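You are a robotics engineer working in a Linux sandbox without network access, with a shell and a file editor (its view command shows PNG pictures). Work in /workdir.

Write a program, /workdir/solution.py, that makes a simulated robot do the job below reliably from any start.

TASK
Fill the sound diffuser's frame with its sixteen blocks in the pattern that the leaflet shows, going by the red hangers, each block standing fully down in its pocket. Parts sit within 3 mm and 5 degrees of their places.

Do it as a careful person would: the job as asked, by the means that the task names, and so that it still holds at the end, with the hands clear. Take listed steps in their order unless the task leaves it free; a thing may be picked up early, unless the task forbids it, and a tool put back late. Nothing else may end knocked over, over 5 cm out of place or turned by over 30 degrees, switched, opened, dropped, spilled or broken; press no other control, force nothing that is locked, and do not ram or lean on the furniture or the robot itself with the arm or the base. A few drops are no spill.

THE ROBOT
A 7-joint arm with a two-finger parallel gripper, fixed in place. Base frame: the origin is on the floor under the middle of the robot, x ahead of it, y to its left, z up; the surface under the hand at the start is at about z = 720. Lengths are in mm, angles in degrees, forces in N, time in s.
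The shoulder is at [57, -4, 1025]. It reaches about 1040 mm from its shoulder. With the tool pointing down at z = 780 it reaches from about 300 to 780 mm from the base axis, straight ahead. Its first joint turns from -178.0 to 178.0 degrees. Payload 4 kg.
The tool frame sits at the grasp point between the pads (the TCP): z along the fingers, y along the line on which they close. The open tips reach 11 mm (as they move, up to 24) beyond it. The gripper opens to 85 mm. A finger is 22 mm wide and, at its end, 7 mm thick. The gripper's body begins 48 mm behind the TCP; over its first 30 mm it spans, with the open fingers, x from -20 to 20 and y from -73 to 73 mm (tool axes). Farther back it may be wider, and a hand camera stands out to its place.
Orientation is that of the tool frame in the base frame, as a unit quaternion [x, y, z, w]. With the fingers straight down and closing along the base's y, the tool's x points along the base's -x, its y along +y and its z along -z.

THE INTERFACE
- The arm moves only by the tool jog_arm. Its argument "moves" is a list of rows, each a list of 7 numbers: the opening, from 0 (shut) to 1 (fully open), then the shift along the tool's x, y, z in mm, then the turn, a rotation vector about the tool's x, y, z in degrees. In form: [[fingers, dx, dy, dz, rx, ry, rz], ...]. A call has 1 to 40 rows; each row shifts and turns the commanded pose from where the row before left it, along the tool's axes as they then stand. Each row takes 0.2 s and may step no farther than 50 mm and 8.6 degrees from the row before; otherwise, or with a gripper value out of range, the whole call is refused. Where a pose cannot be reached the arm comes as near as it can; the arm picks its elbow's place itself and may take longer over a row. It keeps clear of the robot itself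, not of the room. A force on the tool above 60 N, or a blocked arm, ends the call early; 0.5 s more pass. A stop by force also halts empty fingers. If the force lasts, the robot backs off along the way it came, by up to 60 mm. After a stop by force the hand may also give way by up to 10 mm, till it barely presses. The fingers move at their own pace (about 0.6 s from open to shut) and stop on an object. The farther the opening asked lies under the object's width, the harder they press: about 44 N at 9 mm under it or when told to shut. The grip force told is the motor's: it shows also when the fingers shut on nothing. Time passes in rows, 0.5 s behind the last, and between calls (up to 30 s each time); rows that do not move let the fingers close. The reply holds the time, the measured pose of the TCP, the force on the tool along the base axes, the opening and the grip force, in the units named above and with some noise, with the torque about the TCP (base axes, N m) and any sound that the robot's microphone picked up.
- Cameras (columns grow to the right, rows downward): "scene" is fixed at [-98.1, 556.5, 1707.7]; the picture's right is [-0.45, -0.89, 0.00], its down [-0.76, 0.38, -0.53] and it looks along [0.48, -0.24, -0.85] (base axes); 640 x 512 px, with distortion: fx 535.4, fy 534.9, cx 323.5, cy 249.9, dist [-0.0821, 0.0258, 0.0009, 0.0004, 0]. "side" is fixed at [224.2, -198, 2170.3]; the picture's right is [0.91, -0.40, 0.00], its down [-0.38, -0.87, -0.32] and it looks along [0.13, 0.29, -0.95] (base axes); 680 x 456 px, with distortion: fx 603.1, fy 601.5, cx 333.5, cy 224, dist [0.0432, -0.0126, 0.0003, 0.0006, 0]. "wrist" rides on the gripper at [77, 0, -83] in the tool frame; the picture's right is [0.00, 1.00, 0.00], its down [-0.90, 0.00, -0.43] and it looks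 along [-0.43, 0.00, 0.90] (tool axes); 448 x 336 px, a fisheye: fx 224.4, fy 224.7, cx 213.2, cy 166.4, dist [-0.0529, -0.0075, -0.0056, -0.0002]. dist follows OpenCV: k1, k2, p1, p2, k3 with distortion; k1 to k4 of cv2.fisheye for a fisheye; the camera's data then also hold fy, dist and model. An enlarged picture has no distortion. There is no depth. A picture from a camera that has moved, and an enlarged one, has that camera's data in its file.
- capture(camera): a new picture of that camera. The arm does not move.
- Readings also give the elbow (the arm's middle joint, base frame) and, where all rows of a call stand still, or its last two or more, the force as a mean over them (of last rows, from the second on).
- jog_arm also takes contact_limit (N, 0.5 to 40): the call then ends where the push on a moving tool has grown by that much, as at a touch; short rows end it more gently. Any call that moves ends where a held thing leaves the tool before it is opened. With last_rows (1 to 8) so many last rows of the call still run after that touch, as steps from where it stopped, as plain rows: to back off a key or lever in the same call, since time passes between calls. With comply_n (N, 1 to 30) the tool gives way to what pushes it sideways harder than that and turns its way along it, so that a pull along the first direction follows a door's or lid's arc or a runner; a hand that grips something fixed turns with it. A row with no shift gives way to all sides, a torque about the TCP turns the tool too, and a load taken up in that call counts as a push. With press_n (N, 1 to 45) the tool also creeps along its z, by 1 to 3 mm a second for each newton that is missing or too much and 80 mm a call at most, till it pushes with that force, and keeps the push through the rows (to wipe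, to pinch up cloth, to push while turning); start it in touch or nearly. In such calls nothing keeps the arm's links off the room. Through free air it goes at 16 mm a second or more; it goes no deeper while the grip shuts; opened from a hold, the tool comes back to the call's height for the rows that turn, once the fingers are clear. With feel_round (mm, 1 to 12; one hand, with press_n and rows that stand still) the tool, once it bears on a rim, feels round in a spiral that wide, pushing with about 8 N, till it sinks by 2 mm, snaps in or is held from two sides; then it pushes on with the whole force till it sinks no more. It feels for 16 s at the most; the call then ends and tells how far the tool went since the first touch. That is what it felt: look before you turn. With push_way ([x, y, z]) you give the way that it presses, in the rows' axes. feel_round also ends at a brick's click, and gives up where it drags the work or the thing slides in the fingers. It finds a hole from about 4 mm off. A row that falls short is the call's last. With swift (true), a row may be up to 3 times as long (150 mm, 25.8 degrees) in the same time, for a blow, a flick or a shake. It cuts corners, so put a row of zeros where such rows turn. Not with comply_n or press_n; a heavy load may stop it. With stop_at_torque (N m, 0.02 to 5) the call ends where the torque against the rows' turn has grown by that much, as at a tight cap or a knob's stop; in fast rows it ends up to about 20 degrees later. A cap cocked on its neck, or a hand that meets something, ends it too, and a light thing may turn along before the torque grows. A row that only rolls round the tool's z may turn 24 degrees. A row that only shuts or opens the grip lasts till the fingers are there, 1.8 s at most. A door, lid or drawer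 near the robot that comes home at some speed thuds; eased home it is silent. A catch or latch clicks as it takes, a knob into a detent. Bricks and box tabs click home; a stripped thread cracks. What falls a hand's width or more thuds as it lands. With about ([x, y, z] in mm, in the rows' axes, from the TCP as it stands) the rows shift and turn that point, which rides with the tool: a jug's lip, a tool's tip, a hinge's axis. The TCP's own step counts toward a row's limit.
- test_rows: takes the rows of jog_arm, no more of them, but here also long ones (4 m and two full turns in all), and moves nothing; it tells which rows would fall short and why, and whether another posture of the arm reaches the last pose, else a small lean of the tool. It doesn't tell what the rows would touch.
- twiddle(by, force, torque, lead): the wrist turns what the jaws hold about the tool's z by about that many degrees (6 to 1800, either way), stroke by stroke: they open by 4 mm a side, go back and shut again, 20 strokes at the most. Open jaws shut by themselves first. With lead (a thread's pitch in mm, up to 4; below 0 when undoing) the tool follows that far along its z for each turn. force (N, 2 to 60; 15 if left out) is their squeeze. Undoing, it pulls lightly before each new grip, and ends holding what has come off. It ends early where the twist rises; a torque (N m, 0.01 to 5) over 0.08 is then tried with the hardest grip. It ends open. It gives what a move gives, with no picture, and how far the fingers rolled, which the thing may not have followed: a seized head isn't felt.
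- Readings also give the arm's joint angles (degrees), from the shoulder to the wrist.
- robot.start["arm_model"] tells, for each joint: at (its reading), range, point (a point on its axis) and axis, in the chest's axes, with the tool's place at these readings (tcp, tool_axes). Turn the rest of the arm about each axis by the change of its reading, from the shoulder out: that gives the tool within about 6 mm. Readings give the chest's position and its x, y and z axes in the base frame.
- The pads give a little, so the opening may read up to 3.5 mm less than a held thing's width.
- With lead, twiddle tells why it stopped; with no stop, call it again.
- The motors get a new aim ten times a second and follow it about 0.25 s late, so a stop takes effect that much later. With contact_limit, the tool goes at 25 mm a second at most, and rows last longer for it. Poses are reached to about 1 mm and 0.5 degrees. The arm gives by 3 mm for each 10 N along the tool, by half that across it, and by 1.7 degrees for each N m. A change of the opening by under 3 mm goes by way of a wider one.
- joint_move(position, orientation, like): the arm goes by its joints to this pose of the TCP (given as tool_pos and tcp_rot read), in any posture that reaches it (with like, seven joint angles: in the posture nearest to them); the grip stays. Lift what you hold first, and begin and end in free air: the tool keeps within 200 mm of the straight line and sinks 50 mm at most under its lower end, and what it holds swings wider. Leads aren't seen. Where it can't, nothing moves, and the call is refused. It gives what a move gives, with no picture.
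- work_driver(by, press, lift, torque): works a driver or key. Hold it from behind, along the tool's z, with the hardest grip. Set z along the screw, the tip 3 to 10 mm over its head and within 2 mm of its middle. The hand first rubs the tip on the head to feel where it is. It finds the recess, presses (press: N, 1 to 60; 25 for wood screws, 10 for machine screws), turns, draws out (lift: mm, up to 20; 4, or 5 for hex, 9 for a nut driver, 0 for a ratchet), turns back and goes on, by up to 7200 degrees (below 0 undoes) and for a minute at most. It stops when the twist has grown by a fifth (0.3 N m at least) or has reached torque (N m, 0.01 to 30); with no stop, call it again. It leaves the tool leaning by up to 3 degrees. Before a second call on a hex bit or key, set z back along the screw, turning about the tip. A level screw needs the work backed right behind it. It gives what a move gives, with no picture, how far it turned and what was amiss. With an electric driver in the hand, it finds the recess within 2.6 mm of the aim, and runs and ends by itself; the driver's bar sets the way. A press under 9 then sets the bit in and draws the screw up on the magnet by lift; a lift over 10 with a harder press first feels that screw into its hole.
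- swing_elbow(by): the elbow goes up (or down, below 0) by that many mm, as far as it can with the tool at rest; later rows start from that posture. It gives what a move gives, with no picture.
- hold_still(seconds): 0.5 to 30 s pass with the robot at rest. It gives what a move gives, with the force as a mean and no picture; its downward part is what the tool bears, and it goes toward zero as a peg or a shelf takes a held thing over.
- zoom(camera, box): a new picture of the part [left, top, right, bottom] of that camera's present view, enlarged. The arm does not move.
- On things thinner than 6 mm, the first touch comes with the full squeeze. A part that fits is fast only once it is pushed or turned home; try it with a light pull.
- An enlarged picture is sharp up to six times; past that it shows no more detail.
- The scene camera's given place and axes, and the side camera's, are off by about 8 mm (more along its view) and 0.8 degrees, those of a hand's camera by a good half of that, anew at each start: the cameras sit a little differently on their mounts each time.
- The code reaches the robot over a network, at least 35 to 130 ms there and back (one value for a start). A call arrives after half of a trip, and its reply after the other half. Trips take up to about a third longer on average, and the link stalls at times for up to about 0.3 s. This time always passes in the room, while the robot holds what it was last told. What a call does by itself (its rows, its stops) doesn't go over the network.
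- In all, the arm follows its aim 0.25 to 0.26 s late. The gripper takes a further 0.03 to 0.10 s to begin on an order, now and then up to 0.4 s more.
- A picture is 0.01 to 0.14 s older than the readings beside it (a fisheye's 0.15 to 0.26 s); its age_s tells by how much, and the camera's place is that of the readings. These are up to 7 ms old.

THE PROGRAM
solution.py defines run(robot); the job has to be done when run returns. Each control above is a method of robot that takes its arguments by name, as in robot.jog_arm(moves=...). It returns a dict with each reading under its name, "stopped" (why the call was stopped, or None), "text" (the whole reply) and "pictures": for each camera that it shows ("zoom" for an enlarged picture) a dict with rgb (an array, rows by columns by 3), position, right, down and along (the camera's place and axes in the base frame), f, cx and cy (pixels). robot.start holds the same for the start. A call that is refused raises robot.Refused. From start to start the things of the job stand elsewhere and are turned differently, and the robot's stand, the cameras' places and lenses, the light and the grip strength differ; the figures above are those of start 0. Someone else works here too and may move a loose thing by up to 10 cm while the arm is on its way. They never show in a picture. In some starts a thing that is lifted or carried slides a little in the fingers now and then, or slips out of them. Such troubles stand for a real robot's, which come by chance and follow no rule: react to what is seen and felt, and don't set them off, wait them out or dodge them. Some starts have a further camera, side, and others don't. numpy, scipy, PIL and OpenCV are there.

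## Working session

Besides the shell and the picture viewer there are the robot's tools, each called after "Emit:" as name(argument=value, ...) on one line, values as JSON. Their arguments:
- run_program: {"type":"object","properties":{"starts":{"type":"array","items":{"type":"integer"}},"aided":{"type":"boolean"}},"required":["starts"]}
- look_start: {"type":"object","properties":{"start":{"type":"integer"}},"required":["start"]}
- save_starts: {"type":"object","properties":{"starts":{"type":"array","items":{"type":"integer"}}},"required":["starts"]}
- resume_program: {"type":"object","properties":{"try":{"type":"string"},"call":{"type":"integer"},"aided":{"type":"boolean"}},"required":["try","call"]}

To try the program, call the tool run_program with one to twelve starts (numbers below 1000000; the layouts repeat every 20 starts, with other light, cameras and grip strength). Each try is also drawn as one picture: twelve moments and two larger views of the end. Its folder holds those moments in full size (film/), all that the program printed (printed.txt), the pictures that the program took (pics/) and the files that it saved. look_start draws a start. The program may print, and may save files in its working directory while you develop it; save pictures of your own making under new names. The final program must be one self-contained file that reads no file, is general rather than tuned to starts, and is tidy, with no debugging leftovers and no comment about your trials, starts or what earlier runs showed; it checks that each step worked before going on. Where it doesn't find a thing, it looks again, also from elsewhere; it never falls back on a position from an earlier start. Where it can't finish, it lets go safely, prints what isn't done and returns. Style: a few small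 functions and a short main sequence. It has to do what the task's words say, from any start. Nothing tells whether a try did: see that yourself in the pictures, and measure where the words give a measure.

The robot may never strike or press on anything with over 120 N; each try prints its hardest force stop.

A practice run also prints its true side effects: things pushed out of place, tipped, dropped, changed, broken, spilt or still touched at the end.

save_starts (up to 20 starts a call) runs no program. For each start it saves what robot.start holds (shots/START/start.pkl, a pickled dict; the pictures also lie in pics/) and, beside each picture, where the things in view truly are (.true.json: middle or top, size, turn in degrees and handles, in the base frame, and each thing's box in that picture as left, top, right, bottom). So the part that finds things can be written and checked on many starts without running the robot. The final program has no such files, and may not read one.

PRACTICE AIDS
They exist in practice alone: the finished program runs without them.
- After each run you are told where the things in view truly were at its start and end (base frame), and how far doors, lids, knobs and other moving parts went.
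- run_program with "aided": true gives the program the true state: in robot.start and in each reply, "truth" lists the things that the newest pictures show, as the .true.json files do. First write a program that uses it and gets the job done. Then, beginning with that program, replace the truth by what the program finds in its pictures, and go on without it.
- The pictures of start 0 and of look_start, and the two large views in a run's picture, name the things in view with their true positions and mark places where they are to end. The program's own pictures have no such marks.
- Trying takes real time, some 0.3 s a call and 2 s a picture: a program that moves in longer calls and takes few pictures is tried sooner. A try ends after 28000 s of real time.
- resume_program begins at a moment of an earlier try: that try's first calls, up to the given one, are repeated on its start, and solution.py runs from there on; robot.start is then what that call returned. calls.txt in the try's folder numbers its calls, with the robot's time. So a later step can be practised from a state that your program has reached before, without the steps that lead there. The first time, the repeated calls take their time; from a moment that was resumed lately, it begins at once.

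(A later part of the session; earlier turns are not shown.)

```bash
cd /workdir && cat src/e_find.py
```

```text
# ---------------------------------------------------------------- finding the table, the leaflet and the frame

LEVEL = np.array([1, 1, 0, 0, 0, 1.0])
CELLS = list(itertools.product(range(4), repeat=2))
RIM = Box(pose((0, 0, FRAME_HALF[2])), FRAME_HALF * [1, 1, 0.001])
SLAB = Box(pose(-Z * 1.5), FRAME_HALF - Z * 1.5)
DIVIDERS = [Box(turned(Z * turn) @ pose((x, 0, 8.75)), np.array([2, 88, 4.75])) for turn in (0, 90) for x in (-PITCH, 0, PITCH)]
HANGERS = [Box(pose((x, -109, 2 - FRAME_HALF[2])), np.array([13.0, 11, 2])) for x in (-49, 49)]
SHEET = Box(pose(Z * 3.5, X * LEAFLET_LEAN) @ pose((0, LEAFLET_HALF[1], 0)), LEAFLET_HALF, "leaflet")
PLAN = Box(SHEET.T @ pose(PLAN_MIDDLE), FRAME_HALF * [PLAN_SCALE, PLAN_SCALE, 0])
STAND = Box(pose((0, 120, 25)), np.array([LEAFLET_HALF[0], 90, 25]))


def placed(T, parts):
    return [part.at(T @ part.T) for part in parts]


def cell_place(cell):
    """The middle of a pocket, by its column and row, in the frame's axes; the hangers are beside row 0."""
    return np.array([cell[0] - 1.5, cell[1] - 1.5, 0]) * PITCH


def seat(cell, kind):
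    """A block fully down in its pocket, in the frame's axes."""
    return block(kind, pose(cell_place(cell) + Z * (FRAME_HALF[2] - POCKET_DEPTH + HEIGHT[kind] / 2)))


def table_box(bare):
    (x, y), (width, depth), angle = cv2.minAreaRect(bare[:, :2].astype(np.float32))
    return Box(pose((x, y, TABLE_Z - 1), Z * angle), np.array([width / 2 + 10, depth / 2 + 10, 1]))


def bare_table(views):
    """The points of a 10 mm grid at which bare table is seen."""
    points = grid((-1300, 1300), (-1300, 1300), 10, TABLE_Z)
    votes = sum(sample(view.maps["table"] * view.clear, view.project(points)) for view in views)
    bare = cv2.morphologyEx((votes > 0.9).astype(np.uint8).reshape(261, 261), cv2.MORPH_OPEN, np.ones((3, 3)))
    count, labels, stats, _ = cv2.connectedComponentsWithStats(bare)
    if count < 2:
        raise Trouble("the table is not in view")
    large = (labels > 0) & (stats[labels, cv2.CC_STAT_AREA] > 0.08 * stats[1:, cv2.CC_STAT_AREA].max())
    table = table_box(points[large.ravel()])
    return points[(bare.ravel() > 0) & (abs(apply(inv(table.T), points)) <= table.half + 1).all(1)]


def over(table, step):
    """Points all over the table."""
    return apply(table.T, grid((-table.half[0], table.half[0]), (-table.half[1], table.half[1]), step, 1))


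def find_leaflet(views, table):
    """The level pose of the middle of the leaflet's lower edge."""
    images = [evidence(view, "leaflet") for view in views]
    places = over(table, 70)[:, None]
    yaws = heading(places)[..., None] * Z + np.outer(np.arange(-150, -20, 20), Z)
    T = climb(lambda P: coverage(views, images, P @ SHEET.T, SHEET.half, 9), pose(places, yaws).reshape(-1, 4, 4),
              LEVEL * [30, 30, 0, 0, 0, 9])
    fits = [align(views, [SHEET, PLAN], T @ pose(X * shift), LEVEL * [20, 20, 0, 0, 0, 4], (12, 7, 4, 3))
            for shift in (-15, 0, 15)]
    fit = max(fits, key=lambda fit: fit.support)
    note('leaflet', T[:3, 3].round(), fit.T[:3, 3].round(), np.round([f.support for f in fits], 2))  # DEV
    if fit.support < 0.3:
        raise Trouble("the leaflet is not found")
    return fit.T


def read_plan(view, leaflet):
    """The kind of block that the leaflet's view from above shows in each cell."""
    ring = np.vstack([apply(turned(Z * turn), grid((-1, 1), (1, 1), 0.1, 0)) for turn in (0, 90, 180, 270)])
    points = np.vstack([ring * size * FRAME_HALF[0] * PLAN_SCALE for size in (0.93, 0.97, 1.04, 1.08)])
    light = tints(view.rgb)[2]

    def contrast(poses):
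        seen = sample(light, view.project(points @ poses[:, :3, :3].transpose(0, 2, 1) + poses[:, None, :3, 3]))
        inside, outside = np.split(seen, 2, axis=1)
        return np.mean(np.minimum(outside - inside, 0.6), axis=1)

    poses = leaflet @ PLAN.T @ pose(grid((-30, 30), (-30, 30), 3, 0))
    T = climb(contrast, poses, np.array([3, 3, 3, 1.5, 1.5, 1.5]), rounds=20)

    def colour(middle, half):
        patch = (middle + grid((-half, half), (-half, half), 2, 0)) * PLAN_SCALE
        return np.median(sample(view.rgb, view.project(apply(T, patch))), axis=0)

    redness = [min(tints(colour(apply(turned(Z * turn), hanger.middle * [1, 1, 0]), 5))[0] for hanger in HANGERS)
               for turn in (0, 90, 180, 270)]
    margins = [contrast(T[None])[0] - 0.25, max(redness) - sorted(redness)[-2]]
    T = T @ turned(Z * 90 * np.argmax(redness))
    red, blue, light = tints(np.array([colour(cell_place(cell), 10) for cell in CELLS]))
    plan, left = {}, list(range(len(CELLS)))
    for kind, trait in (("teal", -red), ("cream", light), ("orange", red + light)):
        left.sort(key=lambda k: -trait[k])
        margins.append(trait[left[3]] - trait[left[4]])
        plan.update({CELLS[k]: kind for k in left[:4]})
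        left = left[4:]
    if min(margins) < 0.15:
        raise Trouble("the leaflet's plan is not legible")
    return {**plan, **{CELLS[k]: "brown" for k in left}}


def without(views, images, boxes, table, margin):
    """The images, with nothing speaking for a thing in the boxes' outlines or off the table."""
    return [np.minimum(image, view.outline([table]) * (1 - view.outline(boxes, margin)))
            for view, image in zip(views, images)]


def find_frame(views, table, leaflet, contents):
    """The rough pose of the frame with these blocks in it; that of an empty one holds up to quarter turns."""
    def images(kind):
        return without(views, [evidence(view, kind) for view in views], placed(leaflet, [SHEET, STAND]), table, 5)

    maps = {kind: images(kind) for kind in {"frame", *(box.kind for box in contents)}}

    def score(poses):
        return coverage(views, maps["frame"], poses, FRAME_HALF, 9) + sum(
            3 * coverage(views, maps[box.kind], poses @ box.T, box.half, 2) for box in contents)

    places = over(table, 30) + Z * FRAME_HALF[2]
    places = places[np.argsort(-coverage(views, maps["frame"], pose(places), FRAME_HALF, 9))[:80]]
    poses = pose(places[:, None], np.outer(np.arange(0, 360, 15), Z)).reshape(-1, 4, 4)
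    return climb(score, poses, LEVEL * [12, 12, 0, 0, 0, 7], keep=20)


def calibrate(close, wide, frame):
    """The hand camera's error on its mount, and the frame's pose, from pictures of the frame from many sides."""
    error, sigma = np.eye(4), np.array([10, 10, 10, 1, 1, 1, 20, 20, 0, 0, 0, 10])
    for reach in (25, 14, 7, 4, 2.5, 1.5, 1.5):
        found, count = [], 0
        for view in close + wide * (reach < 5):
            view.T = view.stated @ error
            if reach > 5:
                guide = cv2.GaussianBlur(1 - view.maps["table"], (0, 0), 1)
                points, planes, ok = match_edges(view, [Box(frame, FRAME_HALF)], (), reach, guide)
            else:
                points, planes, ok = match_edges(view, placed(frame, [RIM]), (), reach)
            found.append((inv(view.T) @ frame, apply(inv(frame), points[ok]), planes[ok] @ view.T[:3, :3]))
            count += len(ok)

        def misses(step):
            back, on = inv(pose(step[:3], step[3:6])), pose(step[6:9], step[9:])
            return np.concatenate([np.sum(apply(back @ T @ on, points) * planes, 1) for T, points, planes in found])

        step = robust_step(misses, sigma, max(0.5, reach / 4))
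        error, frame = error @ pose(step[:3], step[3:6]), frame @ pose(step[6:9], step[9:])
    if np.sum(abs(misses(step)) < 0.8) < 0.6 * max(count, 600):
        raise Trouble("the pictures of the frame do not agree")
    return error, frame


def turn_to_hangers(views, frame):
    """The frame's pose turned so that the hangers lie on its -y side."""
    poses = frame @ turned(np.outer([0, 90, 180, 270], Z))
    images = [view.maps["hanger"] * view.clear for view in views]
    red = sum(coverage(views, images, poses @ hanger.T, hanger.half) for hanger in HANGERS)
    if red.max() <= 3 * np.sort(red)[-2] + 5e-4:
        raise Trouble("the hangers are not seen")
    return poses[red.argmax()]


# ---------------------------------------------------------------- finding the blocks

def upper_side(T):
    """The axis of a block with pose T that points up the most."""
    k = abs(T[2, :3]).argmax()
    return np.eye(3)[k] * np.sign(T[2, k])


def foot(poses, half):
    return poses[..., 2, 3] - abs(poses[..., 2, :3]) @ half


def rested(poses, half, ceiling):
    """The poses moved up or down so that a box's lowest corner lies between the table and the ceiling."""
    low = foot(poses, half)
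    return pose(np.outer(np.clip(low, TABLE_Z, ceiling) - low, Z)) @ poses


def laid_flat(box, lean, height):
    """The block's pose flat on the table or a board, if it is within that lean and height of it; else None."""
    up = box.T[:3, :3] @ upper_side(box.T)
    T = nudged(box.T, np.r_[0, 0, 0, unit(np.cross(up, Z)) * angle_between(up, Z)])
    drop = min((level - foot(T, box.half) for level in (TABLE_Z, TABLE_Z + BOARD)), key=abs)
    return pose(Z * drop) @ T if angle_between(up, Z) < lean and abs(drop) < height else None


def fit_edges(views, box, others, reaches):
    """The block's best fit to the edges near it; it counts as resting flat unless they speak against that."""
    parts = [box.at(np.eye(4))]
    free = align(views, parts, box.T, [3, 3, 3, 5, 5, 5], reaches, others)
    T = laid_flat(box.at(free.T), 8, 4.5)
    if T is None:
        return free
    up = abs(upper_side(T))
    flat = align(views, parts, T, np.r_[3 - 3 * up, 5 * up], reaches[1:], others)
    return flat if flat.support > free.support - 0.06 else free


def fit_block(views, images, kind, seed, others):
    """The block that best explains what is seen round the seed, and how well it does."""
    half, random = block(kind, None).half, np.random.default_rng(0)
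    shown = sorted((k for k, view in enumerate(views) if view.sees(seed[None])[0]),
                   key=lambda k: norm(views[k].eye - seed))[:6]
    views, images = [views[k] for k in shown], [images[k] for k in shown]
    fits, low, high = [(None, 0.0)], TABLE_Z + BOARD, TRAVEL_Z
    for lean, sway, ceiling, doubt in ((0, 0, low, 0), (90, 0, low, 0.08), (0, 9, low, 0.08), (90, 9, low, 0.15),
                                       (0, 30, high, 0.25), (90, 30, high, 0.25)) if len(views) > 1 else ():
        turns = turned(np.outer(random.uniform(0, 180, 200), Z) + random.normal(size=(200, 3)) * sway) @ turned(X * lean)
        T = climb(lambda P: coverage(views, images, rested(P, half, ceiling), half, 4),
                  rested(pose(seed + random.normal(size=(200, 3)) * 14) @ turns, half, ceiling),
                  np.array([6, 6, 4, min(sway, 8), min(sway, 8), 10.0]), rounds=9, keep=8)
        fit = fit_edges(views, block(kind, rested(T[None], half, ceiling)[0]), others, (4, 3, 2))
        box = block(kind, fit.T)
        if clearances(box.T[None], [box.at(np.eye(4))], others)[0] > -6 and foot(box.T, half) > TABLE_Z - 5:
            fits.append((box, min(share(views, images, box), 0.6) + fit.support - doubt))
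        if fits[-1][1] > 1.42:
            break
    return max(fits, key=lambda fit: fit[1])


def find_blocks(views, table, leaflet, frame, seated):
    """The blocks besides the seated ones, and the likeliest place of one that is missing. The frame comes last."""
    places = (over(table, 12) + np.outer([18, 31, 42, 58, 75, 95, 120, 145], Z)[:, None]).reshape(-1, 3)
    pixels = [view.project(places) for view in views]
    weights = [(450 / norm(places - view.eye, axis=1)) ** 2 for view in views]
    total = sum(w * sample(view.clear, uv) for view, uv, w in zip(views, pixels, weights)) + 0.7
    on_frame = (abs(apply(inv(frame), places))[:, :2] < FRAME_HALF[0] + 10).all(1)
    paper, found, doubts = placed(leaflet, [SHEET]), [], []
    base = Box(frame @ pose(-Z * POCKET_DEPTH / 2), FRAME_HALF - Z * POCKET_DEPTH / 2)
    for region, kind in itertools.product((~on_frame, on_frame), ("teal", "orange", "brown", "cream")):
        plain, untried = [evidence(view, kind) for view in views], region.copy()
        for _ in range(9):
            same = [box for box in seated + found if box.kind == kind]
            if len(same) >= 4:
                break
            images = without(views, plain, paper + same, table, 2)
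            votes = untried / total * sum(w * sample(cv2.GaussianBlur(image, (0, 0), 2), uv)
                                          for image, uv, w in zip(images, pixels, weights))
            if votes.max() < 0.12:
                break
            seed = places[votes.argmax()]
            untried &= norm((places - seed) * [1, 1, 0.5], axis=1) > 25
            box, quality = fit_block(views, images, kind, seed, seated + found + [base])
            if quality > 0.75:
                found.append(box)
            else:
                doubts.append((votes.max(), kind, seed))
            note(kind, seed.round(), votes.max().round(2), box and box.middle.round(), np.round(quality, 2))  # DEV
    for box in found:
        box.T = fit_edges(views, box, [other for other in seated + found if other is not box], (3, 2, 2)).T
    doubts = [doubt for doubt in doubts if sum(box.kind == doubt[1] for box in seated + found) < 4]
    return found, max(doubts, key=lambda doubt: doubt[0])[2] if doubts else None
```

```bash
cd /workdir && cat src/f_plan.py src/z_dev.py build.py
```

```text
# ---------------------------------------------------------------- planning grasps

STANDOFF, GRIP_DEPTH = 65.0, 15.0


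@dataclass
class Grasp:
    """How to take a block. With a goal, the tool sets it down there; without, it can go into a pocket."""
    box: Box
    tool: np.ndarray
    opening: float
    held: Box
    cost: float
    goal: np.ndarray = None

    @property
    def standoff(self):
        return self.tool @ pose(-Z * STANDOFF)


def grips(kind):
    """Tool poses round a block, in its frame, with their slants from its long axis and how weakly they hold it."""
    top, pad = HEIGHT[kind] / 2, tip_reach(WIDTH) - 11
    holds = [(0, 0, top + 11 - GRIP_DEPTH)]
    holds += itertools.product(range(15, 91, 15), (0, 8), np.r_[top - 4, np.arange(top - 12, -1, -13)])
    slant, out, up = np.array(holds).T
    G = pose(np.outer(out, X) + np.outer(up, Z), np.outer(slant, Y)) @ DOWN @ pose(-Z * pad)
    G = np.concatenate([G, G @ turned(Z * 180)])
    G = np.concatenate([end @ turned(Z * quarter) @ G for end in (np.eye(4), DOWN) for quarter in (0, 90, 180, 270)])
    return G, np.tile(slant, 16), np.tile((slant > 0) * (0.8 * (up > top - 8) + out / 20 + up / 100), 16)


def tilt_of(poses):
    return angle_between(poses[:, :3, 2], -Z)


def awkwardness(arm, poses):
    """Small where the tool points down, the arm is at ease, and nothing has gone wrong before."""
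    again = sum((norm(poses[:, :3, 3] - T[:3, 3], axis=1) < 15) & (norm(turn_of(inv(T) @ poses), axis=1) < 12)
                for T in arm.spoilt)
    return tilt_of(poses) / 30 + 1.5 * ramp(arm.ease(poses), 25, 0) + abs(arm.postures(poses)[:, 6]) / 180 + again


def grasps(arm, box, obstacles, twist=np.zeros(3)):
    """The clear ways to take the block, best first. With a twist, the fingers turn it by that as they shut."""
    G, slant, weak = grips(box.kind)
    tools = nudged(box.T, np.r_[0, 0, 0, twist]) @ G
    floor = TABLE_Z + BOARD + 2
    usable = ((tilt_of(tools) < 80) & (arm.ease(tools) > 0) & (arm.ease(tools @ pose(-Z * STANDOFF)) > 0)
              & (lowest(tools, hand_boxes(WIDTH)) > floor))
    G, slant, weak, tools, found = G[usable], slant[usable], weak[usable], tools[usable], []
    for opening in np.array([58.0, 48.0]) + 0.7 * norm(twist) if len(G) else ():
        hand, ways = hand_boxes(opening), [tools @ pose(-Z * back) for back in np.linspace(0, STANDOFF, 4)]
        room = np.min([clearances(way, hand, obstacles) for way in ways], axis=0)
        room = np.minimum(room, clearances(tools, hand_boxes(WIDTH), obstacles))
        free = (room > 2) & (clearances(tools, hand, [box]) > 2) & (lowest(tools, hand) > floor)
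        cost = awkwardness(arm, tools) + 3 * ramp(room, 15, 0) ** 2 + 0.7 * (opening < 50) + norm(twist) / 10 + weak
        found += [(slant[k], Grasp(box, tools[k], opening, box.at(inv(G[k])), cost[k])) for k in np.nonzero(free)[0]]
    return sorted(found, key=lambda pair: pair[1].cost)


def free_spots(arm, bare, obstacles):
    """Places on the bare table with room round them, at a handy distance from the arm."""
    radius = norm(bare[:, :2] - arm.shoulder[:2], axis=1)
    spots = bare[(radius > 310) & (radius < 640) & (bare[:, :2] % 20 == 0).all(1)]
    spots = spots[cKDTree(bare).query_ball_point(spots, 45, return_length=True) >= 69]
    room = clearances(pose(spots + 50 * Z), [span((-1, 1), (-1, 1), (-50, 50))], obstacles, 100.0)
    spots, room = spots[room > 55], room[room > 55]
    cost = (100 - room) / 30 + abs(norm(spots[:, :2] - arm.shoulder[:2], axis=1) - 470) / 150
    order = np.argsort(cost)
    _, first = np.unique(spots[order] // 80, axis=0, return_index=True)
    return spots[order][np.sort(first)], cost[order][np.sort(first)]


def set_down_poses(arm, held, upward, spots, obstacles):
    """Tool poses that rest the held block on the spots, its axis upward pointing up, with their costs; best first."""
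    lean = unit(np.cross(upward, Z) + 1e-6 * X) * angle_between(upward, Z)
    places, costs = spots[0] + Z * (held.half @ abs(upward)), np.repeat(spots[1], 18)
    rests = pose(places[:, None], np.outer(np.arange(0, 360, 20), Z)).reshape(-1, 4, 4) @ turned(lean)
    tools, hand = rests @ inv(held.T), hand_boxes(58.0)
    usable = ((arm.ease(tools) > 4) & (arm.ease(tools @ pose(-Z * STANDOFF)) > 0) & (tilt_of(tools) < 92)
              & (lowest(tools, hand) > TABLE_Z + 4) & (lowest(tools, hand[6:]) > TABLE_Z + BOARD + 5))
    if not usable.any():
        return []
    tools, rests = tools[usable], rests[usable]
    radial = abs(np.sum(rests[:, :3, 2] * unit(rests[:, :3, 3] * [1, 1, 0]), axis=1))
    costs = costs[usable] + awkwardness(arm, tools) + 2 * radial
    room = np.minimum(clearances(tools, hand, obstacles), clearances(tools @ pose(-Z * STANDOFF), hand, obstacles))
    costs = costs + 3 * ramp(room, 30, 0) ** 2
    return [(tools[k], costs[k]) for k in np.argsort(costs) if room[k] > 8]


def upper_end(held):
    """The end of a held block that is turned towards the hand."""
    return Z * np.sign(-held.T[2, 2] + 0.01 * inv(held.T)[2, 3] / held.half[2])


def workable(arm, grasp, obstacles):
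    """Whether the hand gets to the block from where it is, and away with it."""
    loaded = hand_boxes(WIDTH) + [grasp.held]
    goal = arm.aloft(grasp.tool[None], loaded)[0] if grasp.goal is None else grasp.goal
    return (arm.route(arm.aim, grasp.standoff, hand_boxes(grasp.opening), obstacles + [grasp.box]) is not None
            and arm.route(grasp.tool, goal, loaded, obstacles) is not None)


def plan_from_top(arm, box, obstacles):
    """A grasp by the block's end, with which it can go into a pocket; None if there is none."""
    ways = [grasp for slant, grasp in grasps(arm, box, obstacles) if slant == 0 and tilt_of(grasp.tool[None]) < 50]
    return next((grasp for grasp in ways if workable(arm, grasp, obstacles)), None)


def plan_move(arm, box, obstacles, spots, upright, twists=(np.zeros(3),)):
    """A grasp and a free spot to set the block down on, upright or else on the side that it rests on."""
    ways = sorted((grasp for twist in twists for _, grasp in grasps(arm, box, obstacles, twist)), key=lambda g: g.cost)
    plans, rests = [], {}
    for grasp in ways[:150]:
        upward = upper_end(grasp.held) if upright else upper_side(box.T)
        key = tuple(np.r_[grasp.held.T[:3, :3] @ upward * 100, grasp.held.middle, abs(upward[2])].round())
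        if key not in rests:
            rests[key] = set_down_poses(arm, grasp.held, upward, spots, obstacles)
        plans += [replace(grasp, goal=goal, cost=grasp.cost + cost) for goal, cost in rests[key][:3]]
    plans.sort(key=lambda plan: plan.cost)
    return next((plan for plan in plans[:40] if workable(arm, plan, obstacles)), None)


def plan_next(arm, wanted, loose, fixed, bare):
    """The next grasp: of one of the wanted blocks, else of a block that is in the way of one."""
    def others(*boxes):
        return [box for box in loose + fixed if box not in boxes]

    spots = free_spots(arm, bare, others())
    for upright in (None, True, False):
        for box in wanted:
            grasp = (plan_from_top(arm, box, others(box)) if upright is None
                     else plan_move(arm, box, others(box), spots, upright))
            if grasp:
                return grasp
    for box in wanted:
        near = sorted((b for b in loose if b is not box and norm(b.middle - box.middle) < 220),
                      key=lambda b: (not grasps(arm, box, others(box, b)), norm(b.middle - box.middle)))
        away = norm(spots[0] - box.middle, axis=1) > 200
        for blocker, upright in itertools.product(near if grasps(arm, box, others(box, *near)) else (), (True, False)):
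            grasp = plan_move(arm, blocker, others(blocker), (spots[0][away], spots[1][away]), upright)
            if grasp:
                return grasp
    for box in wanted:
        twists = [axis * angle for axis in (box.T[:3, 2], Z) for angle in (-24, -12, 12, 24)]
        grasp = plan_move(arm, box, others(box), spots, False, twists)
        if grasp:
            return grasp
    raise Trouble(f"no way is found to take a {wanted[0].kind} block")


# ---- development harness
import pickle as _pickle, time as _time, traceback as _tb, builtins as _b
_LOG, _REC, _NOW = [], [], [0.0]
def note(*a):
    _LOG.append('%4d %6.1f ' % (len(_REC), _NOW[0]) + ' '.join(str(x) for x in a).replace('np.float64', ''))
    if _ECHO: _b.print(_LOG[-1])
_ECHO = False
def print(*a):
    note('PRINT', *a); _b.print(len(_REC), *a)
class _Rec:
    def __init__(s, robot): s.r = robot; s.start = robot.start; s.Refused = robot.Refused
    def __getattr__(s, name):
        def call(**kw):
            try: r = getattr(s.r, name)(**kw)
            except s.Refused as e:
                _REC.append((name, kw, str(e))); note('REFUSED', name, e); raise
            k = dict(r); _NOW[0] = r.get('time', _NOW[0])
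            k['pictures'] = {c: {**p, 'rgb': cv2.imencode('.png', p['rgb'])[1]} for c, p in r.get('pictures', {}).items()}
            _REC.append((name, kw, k))
            if r.get('stopped') and 'as was asked' not in r['stopped']: note('STOP', r['stopped'])
            for line in r.get('text', '').splitlines():
                if 'sound' in line.lower() or 'thud' in line.lower(): note('SOUND', line)
            return r
        return call
_run = run
def run(robot):
    t0 = _time.time()
    try: _run(_Rec(robot))
    except Exception:
        note(_tb.format_exc()); _b.print(_tb.format_exc()[-600:])
    finally:
        _pickle.dump((robot.start, _REC), open('rec.pkl', 'wb')); open('log.txt', 'w').write('\n'.join(_LOG) + '\n')
        _b.print('real', round(_time.time() - t0), 'cpu', round(_time.process_time()), 'robot', _NOW[0])
import glob,sys
dev=len(sys.argv)<2
src=''.join(open(f).read().rstrip('\n')+'\n\n\n' for f in sorted(glob.glob('src/[a-z]_*.py' if dev else 'src/[a-y]_*.py'))).rstrip('\n')+'\n'
if not dev: src=''.join(l for l in src.splitlines(True) if '# DEV' not in l)
open('solution.py','w').write(src); compile(src,'solution.py','exec'); print(len(src.splitlines()),'lines')
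```

```bash
cd /workdir && cat src/g_job.py
```

```text
# ---------------------------------------------------------------- looking

class Bench:
    """The arm, its camera, and what is known of the things on the table."""

    def __init__(self, robot):
        self.robot, self.arm = robot, Arm(robot)
        self.lens = View(robot.start["pictures"]["wrist"])
        self.bearing = heading(self.arm.tool[:3, 3])
        self.tint = self.mount_error = self.bare = self.leaflet = self.frame = self.focus = None
        self.plan, self.seated, self.loose, self.surveys = {}, set(), [], 0

    @property
    def contents(self):
        return [seat(cell, self.plan[cell]) for cell in sorted(self.seated)]

    def obstacles(self, *apart):
        paper = [] if self.leaflet is None else placed(self.leaflet, [SHEET, STAND])
        frame = [] if self.frame is None else placed(self.frame, [Box(np.eye(4), FRAME_HALF)] + self.contents)
        return paper + frame + [box for box in self.loose if box not in apart]

    def empty(self, kind):
        return [cell for cell in CELLS if self.plan.get(cell) == kind and cell not in self.seated]

    def develop(self, views):
        return [view.develop(self.tint, np.eye(4) if self.mount_error is None else self.mount_error) for view in views]

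    def picture(self, boxes=(), margin=0.0):
        """A picture of the hand camera, enlarged round the boxes if there are any."""
        arm = self.arm
        hand = placed(arm.tool, finger_boxes(WIDTH if arm.held else arm.reading["gripper_width"]))
        if boxes:
            self.lens.T = arm.tool @ arm.mount
            uv = self.lens.project(np.vstack([box.corners(margin) for box in boxes]))
            part = np.clip([uv.min(0), uv.max(0)], 0, self.lens.size).astype(int)
            picture = self.robot.zoom(camera="wrist", box=part.ravel().tolist())["pictures"]["zoom"]
        else:
            picture = self.robot.capture(camera="wrist")["pictures"]["wrist"]
        return View(picture, hand) if self.tint is None else self.develop([View(picture, hand)])[0]

    def travel(self, goal):
        """Go to the goal over the things, feeling the way down; returns False if there is no clear way."""
        arm = self.arm
        route = arm.route(arm.aim, goal, arm.body, self.obstacles())
        if route:
            up, across, down = route
            arm.move(up, across, across[-1:])
            if norm(down[0, :3, 3] - goal[:3, 3]) > 1:
                arm.move(down[1:], touch=TOUCH)
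        return route is not None

    def look_at(self, box, yaw, tilt, distance, aside=0.0, above=15.0):
        """An enlarged picture of the box, as a list; it is empty if the arm cannot get to such a view."""
        arm = self.arm
        for farther, turn, lean in itertools.product((0, 50, 110), (0, -25, 25), (0, 20, 40)):
            camera = turned(Z * heading(box.middle - arm.shoulder)) @ turned(-Y * lean) @ turned(Z * (yaw + turn))
            camera = camera @ DOWN @ turned(Y * tilt) @ turned(turn_of(arm.mount))
            sight = (camera @ turned(X * above) @ turned(Y * aside))[:3, 2]
            tool = (pose(box.middle - (distance + farther) * sight) @ camera @ inv(arm.mount))[None]
            if (lowest(tool, arm.body) > TRAVEL_Z and clearances(tool, arm.body, self.obstacles()) > 25
                    and self.travel(tool[0])):
                return [self.picture([box], 15)]
        return []


def look_round(bench, box):
    """Enlarged pictures of the box from four sides."""
    stations = [(-130, 0, 290, -20), (-45, -15, 300, 20), (45, 10, 320, -20), (130, -12, 290, 20)]
    if bench.arm.postures(bench.arm.aim[None])[0, 6] < 0:
        stations.reverse()
    return [view for station in stations for view in bench.look_at(box, *station)]


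def sweep(bench):
    """Wide pictures of the whole table, from somewhat other places each time."""
    arm, views = bench.arm, []
    if not bench.surveys:
        scene = View(bench.robot.capture(camera="scene")["pictures"]["scene"])
        scene.develop(table_tint([scene], bench.bearing))
        bench.bearing = heading(table_box(bare_table([scene])).middle)
    shift, rings = (0, 6, -6)[bench.surveys % 3], [(300, 15, np.linspace(-55, 55, 6)), (570, 20, np.linspace(42, -42, 4))]
    poses = [pose(arm.shoulder * [1, 1, 0], Z * (bench.bearing + bearing + shift))
             @ pose((radius + 3 * abs(shift), 0, SURVEY_Z), -Y * tilt) @ DOWN
             for radius, tilt, bearings in rings for bearing in bearings]
    arm.opening = FULL_OPENING
    if not bench.surveys:
        arm.unfold(poses[0])
    bench.surveys += 1
    for goal in poses:
        if not bench.travel(goal):
            arm.move(arm.line(arm.aim, pose(Z * (SURVEY_Z - arm.aim[2, 3])) @ arm.aim))
            arm.move(arm.line(arm.aim, goal))
        views.append(bench.picture())
    if bench.mount_error is None:
        bench.tint = table_tint(views, bench.bearing)
    return bench.develop(views)


def locate_frame(bench, views, table):
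    """Find the frame, and the first time the camera's error too; returns the close pictures of it."""
    contents = bench.contents
    rough = find_frame(views, table, bench.leaflet, contents)
    guesses, bench.frame = [] if bench.mount_error is None else [bench.frame], rough
    rise = max([0] + [box.half[2] - POCKET_DEPTH / 2 for box in contents])
    close = look_round(bench, Box(rough @ pose(Z * rise), FRAME_HALF + [10, 10, rise]))
    if len(close) < 3:
        raise Trouble("the frame cannot be seen from enough sides")
    if bench.mount_error is None:
        error, frame = calibrate(close, views, rough)
        bench.frame, bench.mount_error = turn_to_hangers(close, frame), error
        note('calibrated', error[:3, 3].round(1), turn_of(error).round(2), bench.frame[:3, 3].round(1), turn_of(bench.frame).round(2))  # DEV
        bench.develop(views)
        return bench.develop(close)
    guesses += [rough @ pose(shift) for shift in (0 * X, 10 * X, -10 * X, 10 * Y, -10 * Y)]
    fit = best_fit(align(close, [RIM] + contents, T, LEVEL * 5, (10, 5, 2.5, 1.5)) for T in guesses)
    note('frame', rough[:3, 3].round(1), turn_of(rough).round(1), fit.T[:3, 3].round(1), turn_of(fit.T).round(1), fit.support)  # DEV
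    if fit.support < 0.5:
        raise Trouble("the frame is not found")
    bench.frame = turn_to_hangers(close, fit.T)
    return close


def is_seated(bench, views, cell):
    """Whether the pictures show the cell's block fully down in its pocket."""
    box, = placed(bench.frame, [seat(cell, bench.plan[cell])])
    others = placed(bench.frame, [seat(other, bench.plan[other]) for other in bench.seated - {cell}] + [SLAB])
    fit = align(views, [box.at(np.eye(4))], box.T, [1, 1, 2, 0.5, 0.5, 1], (3, 2, 1.5), others)
    off = inv(box.T) @ fit.T
    note('seated?', cell, box.kind, off[:3, 3].round(1), turn_of(off).round(1), round(fit.support, 2))  # DEV
    return fit.support > 0.45 and abs(off[:3, 3]).max() < 2.8 and norm(turn_of(off)) < 4


def survey(bench):
    """Find the leaflet, the frame and the blocks, and see which pockets are filled."""
    views = sweep(bench)
    bench.bare = bare_table(views)
    table = table_box(bench.bare)
    bench.bearing, bench.leaflet = heading(table.middle), find_leaflet(views, table)
    close = locate_frame(bench, views, table)
    if not bench.plan:
        plan, = placed(bench.leaflet, [replace(PLAN, half=PLAN.half + [20, 20, 0])])
        yaw = wrap(heading(bench.leaflet[:3, 1]) - heading(plan.middle)) / 2
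        readings = [read_plan(view, bench.leaflet) for aside in (-15, 15)
                    for view in bench.look_at(plan, yaw, 10, 270, aside, 25)]
        if not readings or readings[0] != readings[-1]:
            raise Trouble("the leaflet's plan is not legible")
        bench.plan = readings[0]
        note('plan', [''.join(bench.plan[c, r][0] for c in range(4)) for r in (3, 2, 1, 0)])  # DEV
    bench.seated = {cell for cell in bench.seated if is_seated(bench, close, cell)}
    if bench.focus is not None:
        close += look_round(bench, Box(pose([*bench.focus[:2], TABLE_Z + 40]), np.array([110.0, 110, 40])))
    found, bench.focus = find_blocks(views + close, table, bench.leaflet, bench.frame,
                                     placed(bench.frame, bench.contents))
    bench.loose = []
    for box in found:
        cells = [cell for cell in bench.empty(box.kind) if abs(box.T[2, 2]) > 0.99
                 and norm(apply(bench.frame, seat(cell, box.kind).middle) - box.middle) < 2.8]
        bench.seated.update(cells)
        bench.loose += [] if cells else [box]
    note('survey', len(bench.seated), [(b.kind, *b.middle.round(1).tolist(), round(tilt_of(b.T[None] @ DOWN)[0])) for b in bench.loose])  # DEV


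# ---------------------------------------------------------------- handling

def nearby_poses(T, spread, count):
    """T itself, and then poses shifted and turned at random about its own axes."""
    steps = np.random.default_rng(0).normal(size=(count, 6)) * spread
    return [T, *T @ pose(steps[:, :3], steps[:, 3:])]


def look_at_held(bench):
    """Measure how the block sits in the fingers; returns whether the picture shows that."""
    arm = bench.arm
    view = bench.picture(placed(arm.tool, [arm.held]), 14)
    pads = pose(Z * (tip_reach(WIDTH) - 11))
    fit = best_fit(align([view], placed(inv(pads), [arm.held]), T, [3, 0.5, 3, 0.3, 4, 0.3], (4, 2.5, 1.5))
                   for T in nearby_poses(arm.tool @ pads, [4, 0, 5, 0, 9, 0], 24))
    moved = inv(arm.tool) @ fit.T @ inv(pads)
    note('held', moved[:3, 3].round(1), turn_of(moved).round(1), round(fit.support, 2))  # DEV
    if fit.support > 0.5:
        arm.held = arm.held.at(moved @ arm.held.T)
    return fit.support > 0.5


def take(bench, grasp):
    """Look at the block from close by, and grip it. Returns False if it lies otherwise than planned for."""
    arm, box = bench.arm, grasp.box
    arm.opening, bench.focus = grasp.opening, box.middle
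    arm.raise_elbow()
    if not bench.travel(grasp.standoff):
        raise Trouble("there is no clear way to the block")
    view, others = bench.picture([box], 14), bench.obstacles(box)
    fit = best_fit(fit_edges([view], box.at(T), others, (4, 2.5, 1.5)) for T in nearby_poses(box.T, [2.5] * 3 + [5] * 3, 10))
    off = inv(box.T) @ fit.T
    note('take', box.kind, box.middle.round(), 'tilt', tilt_of(grasp.tool[None]).round(), grasp.opening, off[:3, 3].round(1), turn_of(off).round(1), round(fit.support, 2))  # DEV
    if fit.support < 0.5:
        raise Trouble(f"a {box.kind} block is not where it was seen before")
    tool, box.T = fit.T @ inv(box.T) @ grasp.tool, fit.T
    if norm(off[:3, 3]) > 4 or norm(turn_of(off)) > 6:
        return False
    arm.move(arm.line(arm.aim, tool @ pose(-Z * 45)), arm.line(tool @ pose(-Z * 45), tool), touch=TOUCH)
    arm.settle(tool, TOUCH)
    miss = (inv(arm.tool) @ tool)[:3, 3] * [1, 0, 1]
    width = arm.set_fingers(0)
    note('grip', width, miss.round(1), arm.reading['force'], arm.reading['joint angles'])  # DEV
    if not WIDTH - 5 < width < WIDTH + 4:
        arm.set_fingers(min(max(grasp.opening, width + 10), FULL_OPENING))
        raise Trouble("the fingers did not close on the block's sides")
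    arm.held = grasp.held.at(pose(miss) @ grasp.held.T)
    bench.loose.remove(box)
    bench.focus = None
    return True


def let_go(arm, opening):
    arm.set_fingers(opening)
    arm.move(arm.line(arm.aim, arm.aim @ pose(-Z * STANDOFF), 15)[1:])


def set_down(bench, goal):
    """Rest the held block on the table as the tool pose goal would; returns whether that spot took it."""
    arm = bench.arm
    rest = goal @ arm.held.T
    if not bench.travel(pose(Z * 25) @ goal):
        return False
    slack = 5 if look_at_held(bench) else 20
    goal = rest @ inv(arm.held.T)
    if lowest(goal[None], hand_boxes(WIDTH)) < TABLE_Z + 1 or arm.ease(goal[None]) < 0:
        return False
    arm.settle(pose(Z * 12) @ goal, TOUCH)
    short = arm.feel_to(pose(-Z * slack) @ goal, TOUCH)
    note('set down', rest[:3, 3].round(), 'tilt', tilt_of(goal[None]).round(), round(short - slack, 1), arm.reading['stopped'], arm.reading['force'], arm.reading['joint angles'])  # DEV
    if short > 2 * slack:
        bench.bare = bench.bare[norm(bench.bare - rest[:3, 3], axis=1) > 60]
        return False
    bench.loose.append(arm.held.at(rest))
    let_go(arm, 60.0)
    return True


def seat_poses(bench, cells):
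    """The ways to stand the held block in one of the cells, as (cell, pose in the frame); best first."""
    arm = bench.arm
    flip = np.eye(4) if upper_end(arm.held)[2] > 0 else DOWN
    ways = [(cell, seat(cell, arm.held.kind).T @ turned(Z * turn) @ flip) for cell in cells for turn in (0, 90, 180, 270)]
    tools = bench.frame @ np.array([T for _, T in ways]) @ inv(arm.held.T)
    room = clearances(pose(Z * 4) @ tools, hand_boxes(RELEASE), bench.obstacles())
    cost = awkwardness(arm, tools) + 3 * ramp(room, 12, 0) ** 2 - norm(tools[:, :2, 3], axis=1) / 500
    return [ways[k] for k in np.argsort(cost) if room[k] > 0 and arm.ease(tools[k:k + 1]) > 0]


def track_frame(bench):
    """Check the frame's pose with a picture from above a pocket."""
    arm = bench.arm
    fit = align([bench.picture()], [RIM] + DIVIDERS + bench.contents, bench.frame, LEVEL * [2, 2, 0, 0, 0, 1], (2.5, 1.5),
                placed(arm.tool, [replace(arm.held, half=arm.held.half + 2)]) + bench.loose)
    off = inv(bench.frame) @ fit.T
    note('track', off[:3, 3].round(1), turn_of(off).round(1), round(fit.support, 2))  # DEV
    if fit.support < 0.5 or norm(off[:3, 3]) > 4:
        raise Trouble("the frame is not where it was seen before")
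    bench.frame = fit.T


def insert(bench, cells):
    """Stand the held block in one of the cells, and check that it is fully down."""
    arm = bench.arm
    hover = Z * (max([POCKET_DEPTH] + [2 * box.half[2] for box in bench.contents]) + 15)
    for attempt in range(4):
        for cell, T in seat_poses(bench, cells):
            if bench.travel(pose(hover) @ bench.frame @ T @ inv(arm.held.T)):
                break
        else:
            raise Trouble("there is no clear way to a pocket")
        track_frame(bench)
        if not look_at_held(bench):
            raise Trouble("the block is not seen in the fingers")
        goal = bench.frame @ T @ inv(arm.held.T)
        mouth = pose(Z * (POCKET_DEPTH + 5)) @ goal
        arm.settle(pose(hover) @ goal, TOUCH)
        if arm.feel_to(mouth, TOUCH) < 3:
            arm.settle(mouth, TOUCH)
            arm.feel_to(pose(-Z * 4) @ goal, PUSH)
        height = arm.tool[2, 3] - goal[2, 3]
        note('insert', cell, (inv(goal) @ arm.tool)[:3, 3].round(1), arm.reading['stopped'], arm.reading['force'], arm.reading['joint angles'])  # DEV
        if height < 5:
            break
        arm.move(arm.line(arm.aim, pose(hover - Z * height) @ arm.aim, 10)[1:])
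    else:
        raise Trouble("the block does not go into its pocket")
    bench.seated.add(cell)
    let_go(arm, RELEASE)
    if not is_seated(bench, [bench.picture(placed(bench.frame, [seat(cell, bench.plan[cell])]), 10)], cell):
        raise Trouble("the block is not seen fully down in its pocket")


def advance(bench, kind):
    """Seat a block of this kind, or make the move that has to come before that."""
    arm = bench.arm
    wanted = sorted((box for box in bench.loose if box.kind == kind), key=lambda box: norm(box.middle[:2]))
    if not wanted:
        raise Trouble(f"a {kind} block is not found")
    grasp = plan_next(arm, wanted, bench.loose, bench.obstacles(*bench.loose), bench.bare)
    try:
        if not take(bench, grasp):
            return
        if grasp.goal is None:
            insert(bench, bench.empty(kind))
        elif not set_down(bench, grasp.goal @ grasp.held.T @ inv(arm.held.T)):
            raise Trouble("the block cannot be set down as planned")
    except Trouble:
        arm.spoilt.append(grasp.tool)
        raise


def free_hand(bench):
    """Set down what the hand holds, and rise clear of everything."""
    arm = bench.arm
    for _ in range(8):
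        try:
            if not arm.held and arm.opening < WIDTH:
                bench.focus = arm.tool[:3, 3]
            if not arm.held:
                arm.opening = max(arm.opening, RELEASE)
            arm.move(arm.line(arm.aim, arm.aloft(arm.aim[None], arm.body)[0], 15), touch=3 * PUSH)
            if not arm.held:
                return
            look_at_held(bench)
            spots, upward = free_spots(arm, bench.bare, bench.obstacles()), upper_side(arm.tool @ arm.held.T)
            goals = [goal for side in (upper_end(arm.held), upward)
                     for goal, _ in set_down_poses(arm, arm.held, side, spots, bench.obstacles())[:10]]
            goals = [goal for goal in goals if arm.route(arm.aim, goal, arm.body, bench.obstacles())]
            if goals and not set_down(bench, goals[0]):
                arm.spoilt.append(goals[0])
        except (Trouble, bench.robot.Refused) as trouble:
            print(f"While freeing the hand, {trouble}.")
    if arm.held:
        arm.feel_to(pose(Z * (TABLE_Z - arm.aim[2, 3])) @ arm.aim, TOUCH)
        let_go(arm, 60.0)


# ---------------------------------------------------------------- the job

def run(robot):
    bench, setbacks = Bench(robot), dict.fromkeys([None, *HEIGHT], 0)
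    while setbacks[None] < PATIENCE and bench.surveys < 40:
        kind = None
        try:
            survey(bench)
            setbacks[None] = 0
            kinds = [kind for kind in HEIGHT if bench.empty(kind) and setbacks[kind] < PATIENCE]
            if not kinds:
                break
            for kind in kinds:
                for _ in range(30):
                    left = len(bench.empty(kind))
                    if left:
                        advance(bench, kind)
                    setbacks[kind] *= len(bench.empty(kind)) == left
                if bench.empty(kind):
                    raise Trouble(f"the {kind} blocks are not all seated")
        except (Trouble, robot.Refused) as trouble:
            print(f"Looking again, because {trouble}.")
            setbacks[kind] += 1
        free_hand(bench)
    missing = [f"{len(bench.empty(kind))} {kind}" for kind in HEIGHT if bench.empty(kind)]
    if not bench.plan or setbacks[None]:
        print("Not done: the things on the table could not be made out.")
    if missing:
        print(f"Not done: {', '.join(missing)} block(s) are not in their pockets.")
    elif bench.plan and not setbacks[None]:
        print("Done: all sixteen blocks stand in their pockets as the leaflet shows.")
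```

```bash
cd /workdir && ls runs | tail -20; ls runs/007_start0; grep -vE "^ *[0-9]+ +[0-9.]+ (teal|orange|brown|cream) \[" runs/007_start0/log.txt | cut -c1-190 | awk '$1>=452'
```

```text
002_start0
003_start0
004_start14
005_start0
006_start1
006_start13
006_start15
006_start19
006_start2
006_start5
007_start0
007_start11
007_start13
calls.txt
film
film.png
log.txt
pics
printed.txt
rec.pkl
solution.py
 452  924.8 insert (0, 2) [ 0.4  0.7 -1.2] None [-2.3, -1.1, 7.3] [22.0, 47.5, -14.4, 72.3, 13.0, 61.9, -22.0]
 455  928.6 seated? (0, 2) brown [-0.   1.1  1.1] [0.2 0.1 0.7] 0.92
 458  939.0 take brown [776. 138. 782.] tilt [15.] 58.0 [0.2 0.5 0. ] [-0.   0.  -0.4] 0.89
 463  948.0 grip 40.1 [ 0.2  0.  -0.3] [0.2, -0.3, -0.7] [8.0, 68.6, -29.9, 40.4, 43.3, 71.3, 105.5]
 466  960.8 held [ 1.8  1.  -2.8] [ 0.  -0.5  0.2] 1.0
 470  966.1 set down [520.  80. 772.] tilt [14.] 3.0 stopped in row 2: the force on the tool changed by as much as was asked; the commanded pose now lies on the row's line, as far along as t
 474  972.3 take brown [520.  80. 772.] tilt [0.] 58.0 [ 0.3 -1.1  0.7] [-0.5  0.   0.2] 1.0
 479  981.3 grip 40.0 [ 0.  -0.  -0.4] [-0.2, 0.7, 2.6] [0.6, 37.2, -13.9, 98.4, 11.7, 46.5, -9.7]
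 482  987.7 track [ 0.6 -0.1  0. ] [ 0.   0.  -0.1] 0.79
 483  987.7 held [-0.4  1.5 -0.9] [1.  0.2 0.2] 1.0
 489  999.6 insert (1, 1) [ 0.4  0.2 -1.9] stopped in row 5: the force on the tool changed by as much as was asked; the commanded pose now lies on the row's line, as far along as the tool go
 492 1003.3 seated? (1, 1) brown [-2.5 -0.1  0.2] [-1.1  4.1 -0.2] 0.93
 492 1003.3 PRINT Looking again, because the block is not seen fully down in its pocket.
 513 1041.6 leaflet [579. 537. 720.] [589. 537. 720.] [0.53 0.66 0.52]
 521 1069.6 frame [498.7 284.2 736. ] [  -0.    -0.  -163.1] [495.5 282.8 736. ] [  -0.    -0.  -164.5] 0.8446418955304255
 521 1069.6 seated? (0, 1) orange [ 0.   0.5 -0.5] [ 0.  -0.1  1.3] 0.79
 521 1069.6 seated? (1, 2) orange [-0.2 -0.5 -0.5] [-0.4 -0.  -0.4] 0.88
 521 1069.6 seated? (2, 1) cream [ 0.3 -0.3 -0.4] [ 0.  -0.   0.9] 0.88
 521 1069.6 seated? (0, 0) teal [ 0.  -0.3 -0.4] [ 0.  -0.1 -0.7] 0.88
 521 1069.6 seated? (3, 1) teal [ 0.5  0.4 -0.2] [ 0.1 -1.2  0.4] 0.78
 521 1069.6 seated? (1, 1) brown [ 0.5 -0.  -0.2] [ 0.4 -0.1 -0.2] 0.79
 521 1069.6 seated? (0, 3) cream [ 0.1 -0.1 -0.6] [ 0.1 -0.1  0. ] 0.8
 521 1069.6 seated? (3, 0) orange [ 0.6 -0.3 -0.6] [-0.1 -0.8  0.1] 0.86
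 521 1069.6 seated? (2, 3) orange [-0.3  0.1 -0.5] [-0.2 -0.1 -0. ] 0.84
 521 1069.6 seated? (0, 2) brown [-0.5  0.6 -0.2] [0.5 0.8 0. ] 0.81
 521 1069.6 seated? (2, 2) teal [ 0.2 -0.3 -0.3] [-0.4 -1.  -0.6] 0.89
 521 1069.6 seated? (1, 0) cream [-0.1 -0.2 -0.5] [-0.1  0.3 -0.1] 0.94
 521 1069.6 seated? (3, 2) cream [ 0.4 -0.4 -1.1] [-0.   0.   0.5] 0.92
 521 1069.6 seated? (1, 3) teal [-0.3  0.2 -0.5] [0.3 0.6 0.3] 0.9
 521 1069.6 survey 14 [('brown', 833.0, 107.3, 781.5, 0), ('brown', 341.8, 731.2, 740.0, 90)]
 524 1085.8 take brown [342. 731. 740.] tilt [15.] 58.0 [-0.9  0.   0.3] [0. 0. 0.] 1.0
 527 1092.5 grip 40.0 [ 0.3  0.  -0.4] [0.3, 1.2, 2.8] [62.7, 67.3, -21.9, 51.2, 29.6, 51.0, -25.5]
 530 1107.0 held [-1.9 -0.5 -1. ] [ 0.1 -0.3 -0.7] 1.0
 534 1112.3 set down [120. 460. 772.] tilt [75.] 0.7 stopped in row 3: the force on the tool changed by as much as was asked; the commanded pose now lies on the row's line, as far along as t
 538 1123.1 take brown [120. 460. 772.] tilt [0.] 58.0 [ 0.6 -2.   0. ] [ 0.  -0.   0.1] 1.0
 543 1132.1 grip 39.9 [ 0.   0.  -0.1] [-0.4, -0.5, -0.6] [57.0, 43.0, -40.3, 98.6, 34.0, 51.7, 8.3]
 546 1139.5 track [-0.7 -0.2  0. ] [ 0.  0. -0.] 0.78
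 547 1139.5 held [ 2.8  1.3 -1.1] [ 0.1  0.  -0.3] 0.93
 553 1151.2 insert (2, 0) [-0.1  0.7 -3.6] stopped in row 4: the force on the tool changed by as much as was asked; the commanded pose now lies on the row's line, as far along as the tool go
 556 1154.8 seated? (2, 0) brown [-0.2  1.   0.8] [ 0.1  0.6 -0.3] 0.93
 559 1165.2 take brown [833. 107. 782.] tilt [15.] 58.0 [-0.3 -0.6  0. ] [ 0. -0.  0.] 0.98
 564 1174.3 grip 40.9 [-0.2  0.  -0.3] [0.7, -1.3, 0.2] [1.9, 70.3, -17.0, 32.9, 13.0, 63.5, 12.9]
 567 1185.7 held [ 1.4 -0.6 -1.6] [ 0.3 -0.6  0.1] 1.0
 570 1190.0 set down [520.  80. 772.] tilt [16.] 2.0 stopped in row 3: the force on the tool changed by as much as was asked; the commanded pose now lies on the row's line, as far along as t
 574 1198.4 take brown [520.  80. 772.] tilt [0.] 58.0 [0.6 0.1 0. ] [-0.  -0.   0.4] 0.99
 579 1207.6 grip 40.1 [-0.5  0.  -0.5] [1.0, 0.3, 0.6] [-5.2, 38.2, -22.7, 99.3, 19.3, 46.0, 3.9]
 580 1209.8 STOP stopped in row 8: the held thing left the tool; the commanded pose is now the measured one
 580 1209.8 PRINT Looking again, because a block has slipped out of the fingers.
 601 1247.0 leaflet [576. 543. 720.] [592. 543. 720.] [0.48 0.5  0.87]
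 609 1274.4 frame [498.8 284.8 736. ] [  -0.   -0. -163.] [495.5 282.8 736. ] [  -0.    -0.  -164.6] 0.8426474375482874
 609 1274.4 seated? (0, 1) orange [ 0.5  0.4 -0.6] [ 0.5 -0.9  0.6] 0.86
 609 1274.4 seated? (1, 2) orange [-0.1 -0.4 -0.5] [-0.5 -0.  -0.5] 0.88
 609 1274.4 seated? (2, 1) cream [ 0.4 -0.6 -0.6] [0.1 0.  0. ] 0.9
 609 1274.4 seated? (0, 0) teal [ 0.1 -0.3 -0.3] [ 0.   0.  -0.6] 0.86
 609 1274.4 seated? (3, 1) teal [ 0.2  0.6 -0.3] [ 0.8 -0.9  0.6] 0.77
 609 1274.4 seated? (1, 1) brown [ 0.2 -0.1 -0.3] [ 0.3  0.2 -0.8] 0.8
 609 1274.4 seated? (0, 3) cream [ 0.2 -0.1 -1. ] [ 0.1 -0.2  0.1] 0.84
 609 1274.4 seated? (2, 0) brown [ 0.   0.1 -0.2] [ 0.1 -0.2 -0.8] 0.92
 609 1274.4 seated? (3, 0) orange [0.6 0.  0.2] [ 0.3 -0.3  0.3] 0.79
 609 1274.4 seated? (2, 3) orange [-0.3  0.3 -0.8] [ 0.2 -0.1 -0. ] 0.85
 609 1274.4 seated? (0, 2) brown [-1.3  0.3 -0.2] [0.3 1.6 0.4] 0.81
 609 1274.4 seated? (2, 2) teal [ 0.4 -0.3 -0.5] [-0.1 -1.1 -0.2] 0.85
 609 1274.4 seated? (1, 0) cream [-0.2  0.1 -0.1] [-0.1 -0.1 -0. ] 0.87
 609 1274.4 seated? (3, 2) cream [ 0.5 -0.3 -1.1] [0.  0.  0.4] 0.95
 609 1274.4 seated? (1, 3) teal [-0.5  0.1 -0.7] [-0.   0.8  0.8] 0.89
 617 1298.3 survey 15 [('brown', 466.0, 45.4, 740.0, 90)]
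 620 1311.9 take brown [466.  45. 740.] tilt [30.] 58.0 [-0.5  0.  -5.6] [-0. -0.  0.] 0.96
 623 1320.1 take brown [461.  42. 740.] tilt [45.] 58.0 [0.1 0.9 0.8] [ 0.4  0.1 -0.2] 0.96
 628 1329.3 grip 40.1 [-0.1  0.  -0.6] [-0.6, -0.6, 2.5] [8.1, 68.8, -14.2, 64.1, 20.8, 94.5, 3.2]
 631 1343.1 held [0.6 0.5 3.1] [ 0.2  0.  -0.1] 1.0
 635 1348.4 set down [ 80. 480. 772.] tilt [45.] 0.3 stopped in row 3: the force on the tool changed by as much as was asked; the commanded pose now lies on the row's line, as far along as t
 639 1357.6 take brown [ 80. 480. 772.] tilt [0.] 58.0 [ 0.1 -1.5  0. ] [-0.   0.  -0.3] 1.0
 644 1367.0 grip 39.8 [-0.2 -0.  -0.3] [0.5, 0.4, 0.4] [59.5, 46.9, -46.7, 95.6, 40.0, 55.6, -41.0]
 647 1375.2 track [-0.2 -0.3  0. ] [0. 0. 0.] 0.79
 648 1375.2 held [ 2.3  1.1 -1.1] [ 0.7 -0.7 -0.2] 1.0
 653 1385.8 insert (3, 3) [-0.   0.1 -1.3] stopped in row 4: the force on the tool changed by as much as was asked; the commanded pose now lies on the row's line, as far along as the tool go
 656 1389.2 seated? (3, 3) brown [-0.4  0.5  0.9] [0.  0.1 0.2] 0.96
 677 1427.5 leaflet [583. 535. 720.] [590. 539. 720.] [0.53 0.66 0.46]
 685 1456.9 frame [497.7 284.4 736. ] [  -0.    -0.  -163.1] [495.7 282.9 736. ] [  -0.    -0.  -164.5] 0.8420798065296251
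 685 1456.9 seated? (0, 1) orange [-0.   0.4 -0.6] [0.1 0.2 0.7] 0.76
 685 1456.9 seated? (1, 2) orange [-0.2 -0.5 -0.5] [-0.3 -0.  -0.4] 0.86
 685 1456.9 seated? (2, 1) cream [ 0.4 -0.5 -0.1] [ 0.  -0.   0.1] 0.83
 685 1456.9 seated? (0, 0) teal [ 0.  -0.4 -0.3] [-0.3  0.1 -0.6] 0.88
 685 1456.9 seated? (3, 1) teal [ 0.8  0.4 -0.3] [ 0.4 -1.4  0.5] 0.83
 685 1456.9 seated? (1, 1) brown [ 0.5 -0.  -0.3] [ 0.4 -0.1 -0.4] 0.84
 685 1456.9 seated? (0, 3) cream [ 0.1  0.  -0.7] [ 0.1 -0.1  0.1] 0.85
 685 1456.9 seated? (2, 0) brown [ 0.1  0.1 -0.2] [ 0.  -0.3 -0.1] 0.91
 685 1456.9 seated? (3, 0) orange [ 0.9 -0.3 -0.2] [ 0.1 -0.9  0.2] 0.84
 685 1456.9 seated? (2, 3) orange [-0.2  0.1 -0.5] [-0.  -0.   0.1] 0.84
 685 1456.9 seated? (0, 2) brown [-0.4  0.7 -0.2] [ 0.6  0.7 -0.3] 0.77
 685 1456.9 seated? (3, 3) brown [-0.4 -0.3 -0.2] [-0.3 -0.1 -0.2] 0.91
 685 1456.9 seated? (2, 2) teal [-0.1 -0.5 -0.5] [-0.6 -0.5 -0.6] 0.91
 685 1456.9 seated? (1, 0) cream [-0.3  0.2 -0.3] [ 0.   0.  -0.7] 0.88
 685 1456.9 seated? (3, 2) cream [ 0.5 -0.6 -1.2] [-0.2  0.1  0.2] 0.95
 685 1456.9 seated? (1, 3) teal [-0.4  0.1 -0.5] [0.2 0.8 0.6] 0.9
 685 1456.9 survey 16 []
 685 1456.9 PRINT Done: all sixteen blocks stand in their pockets as the leaflet shows.
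```

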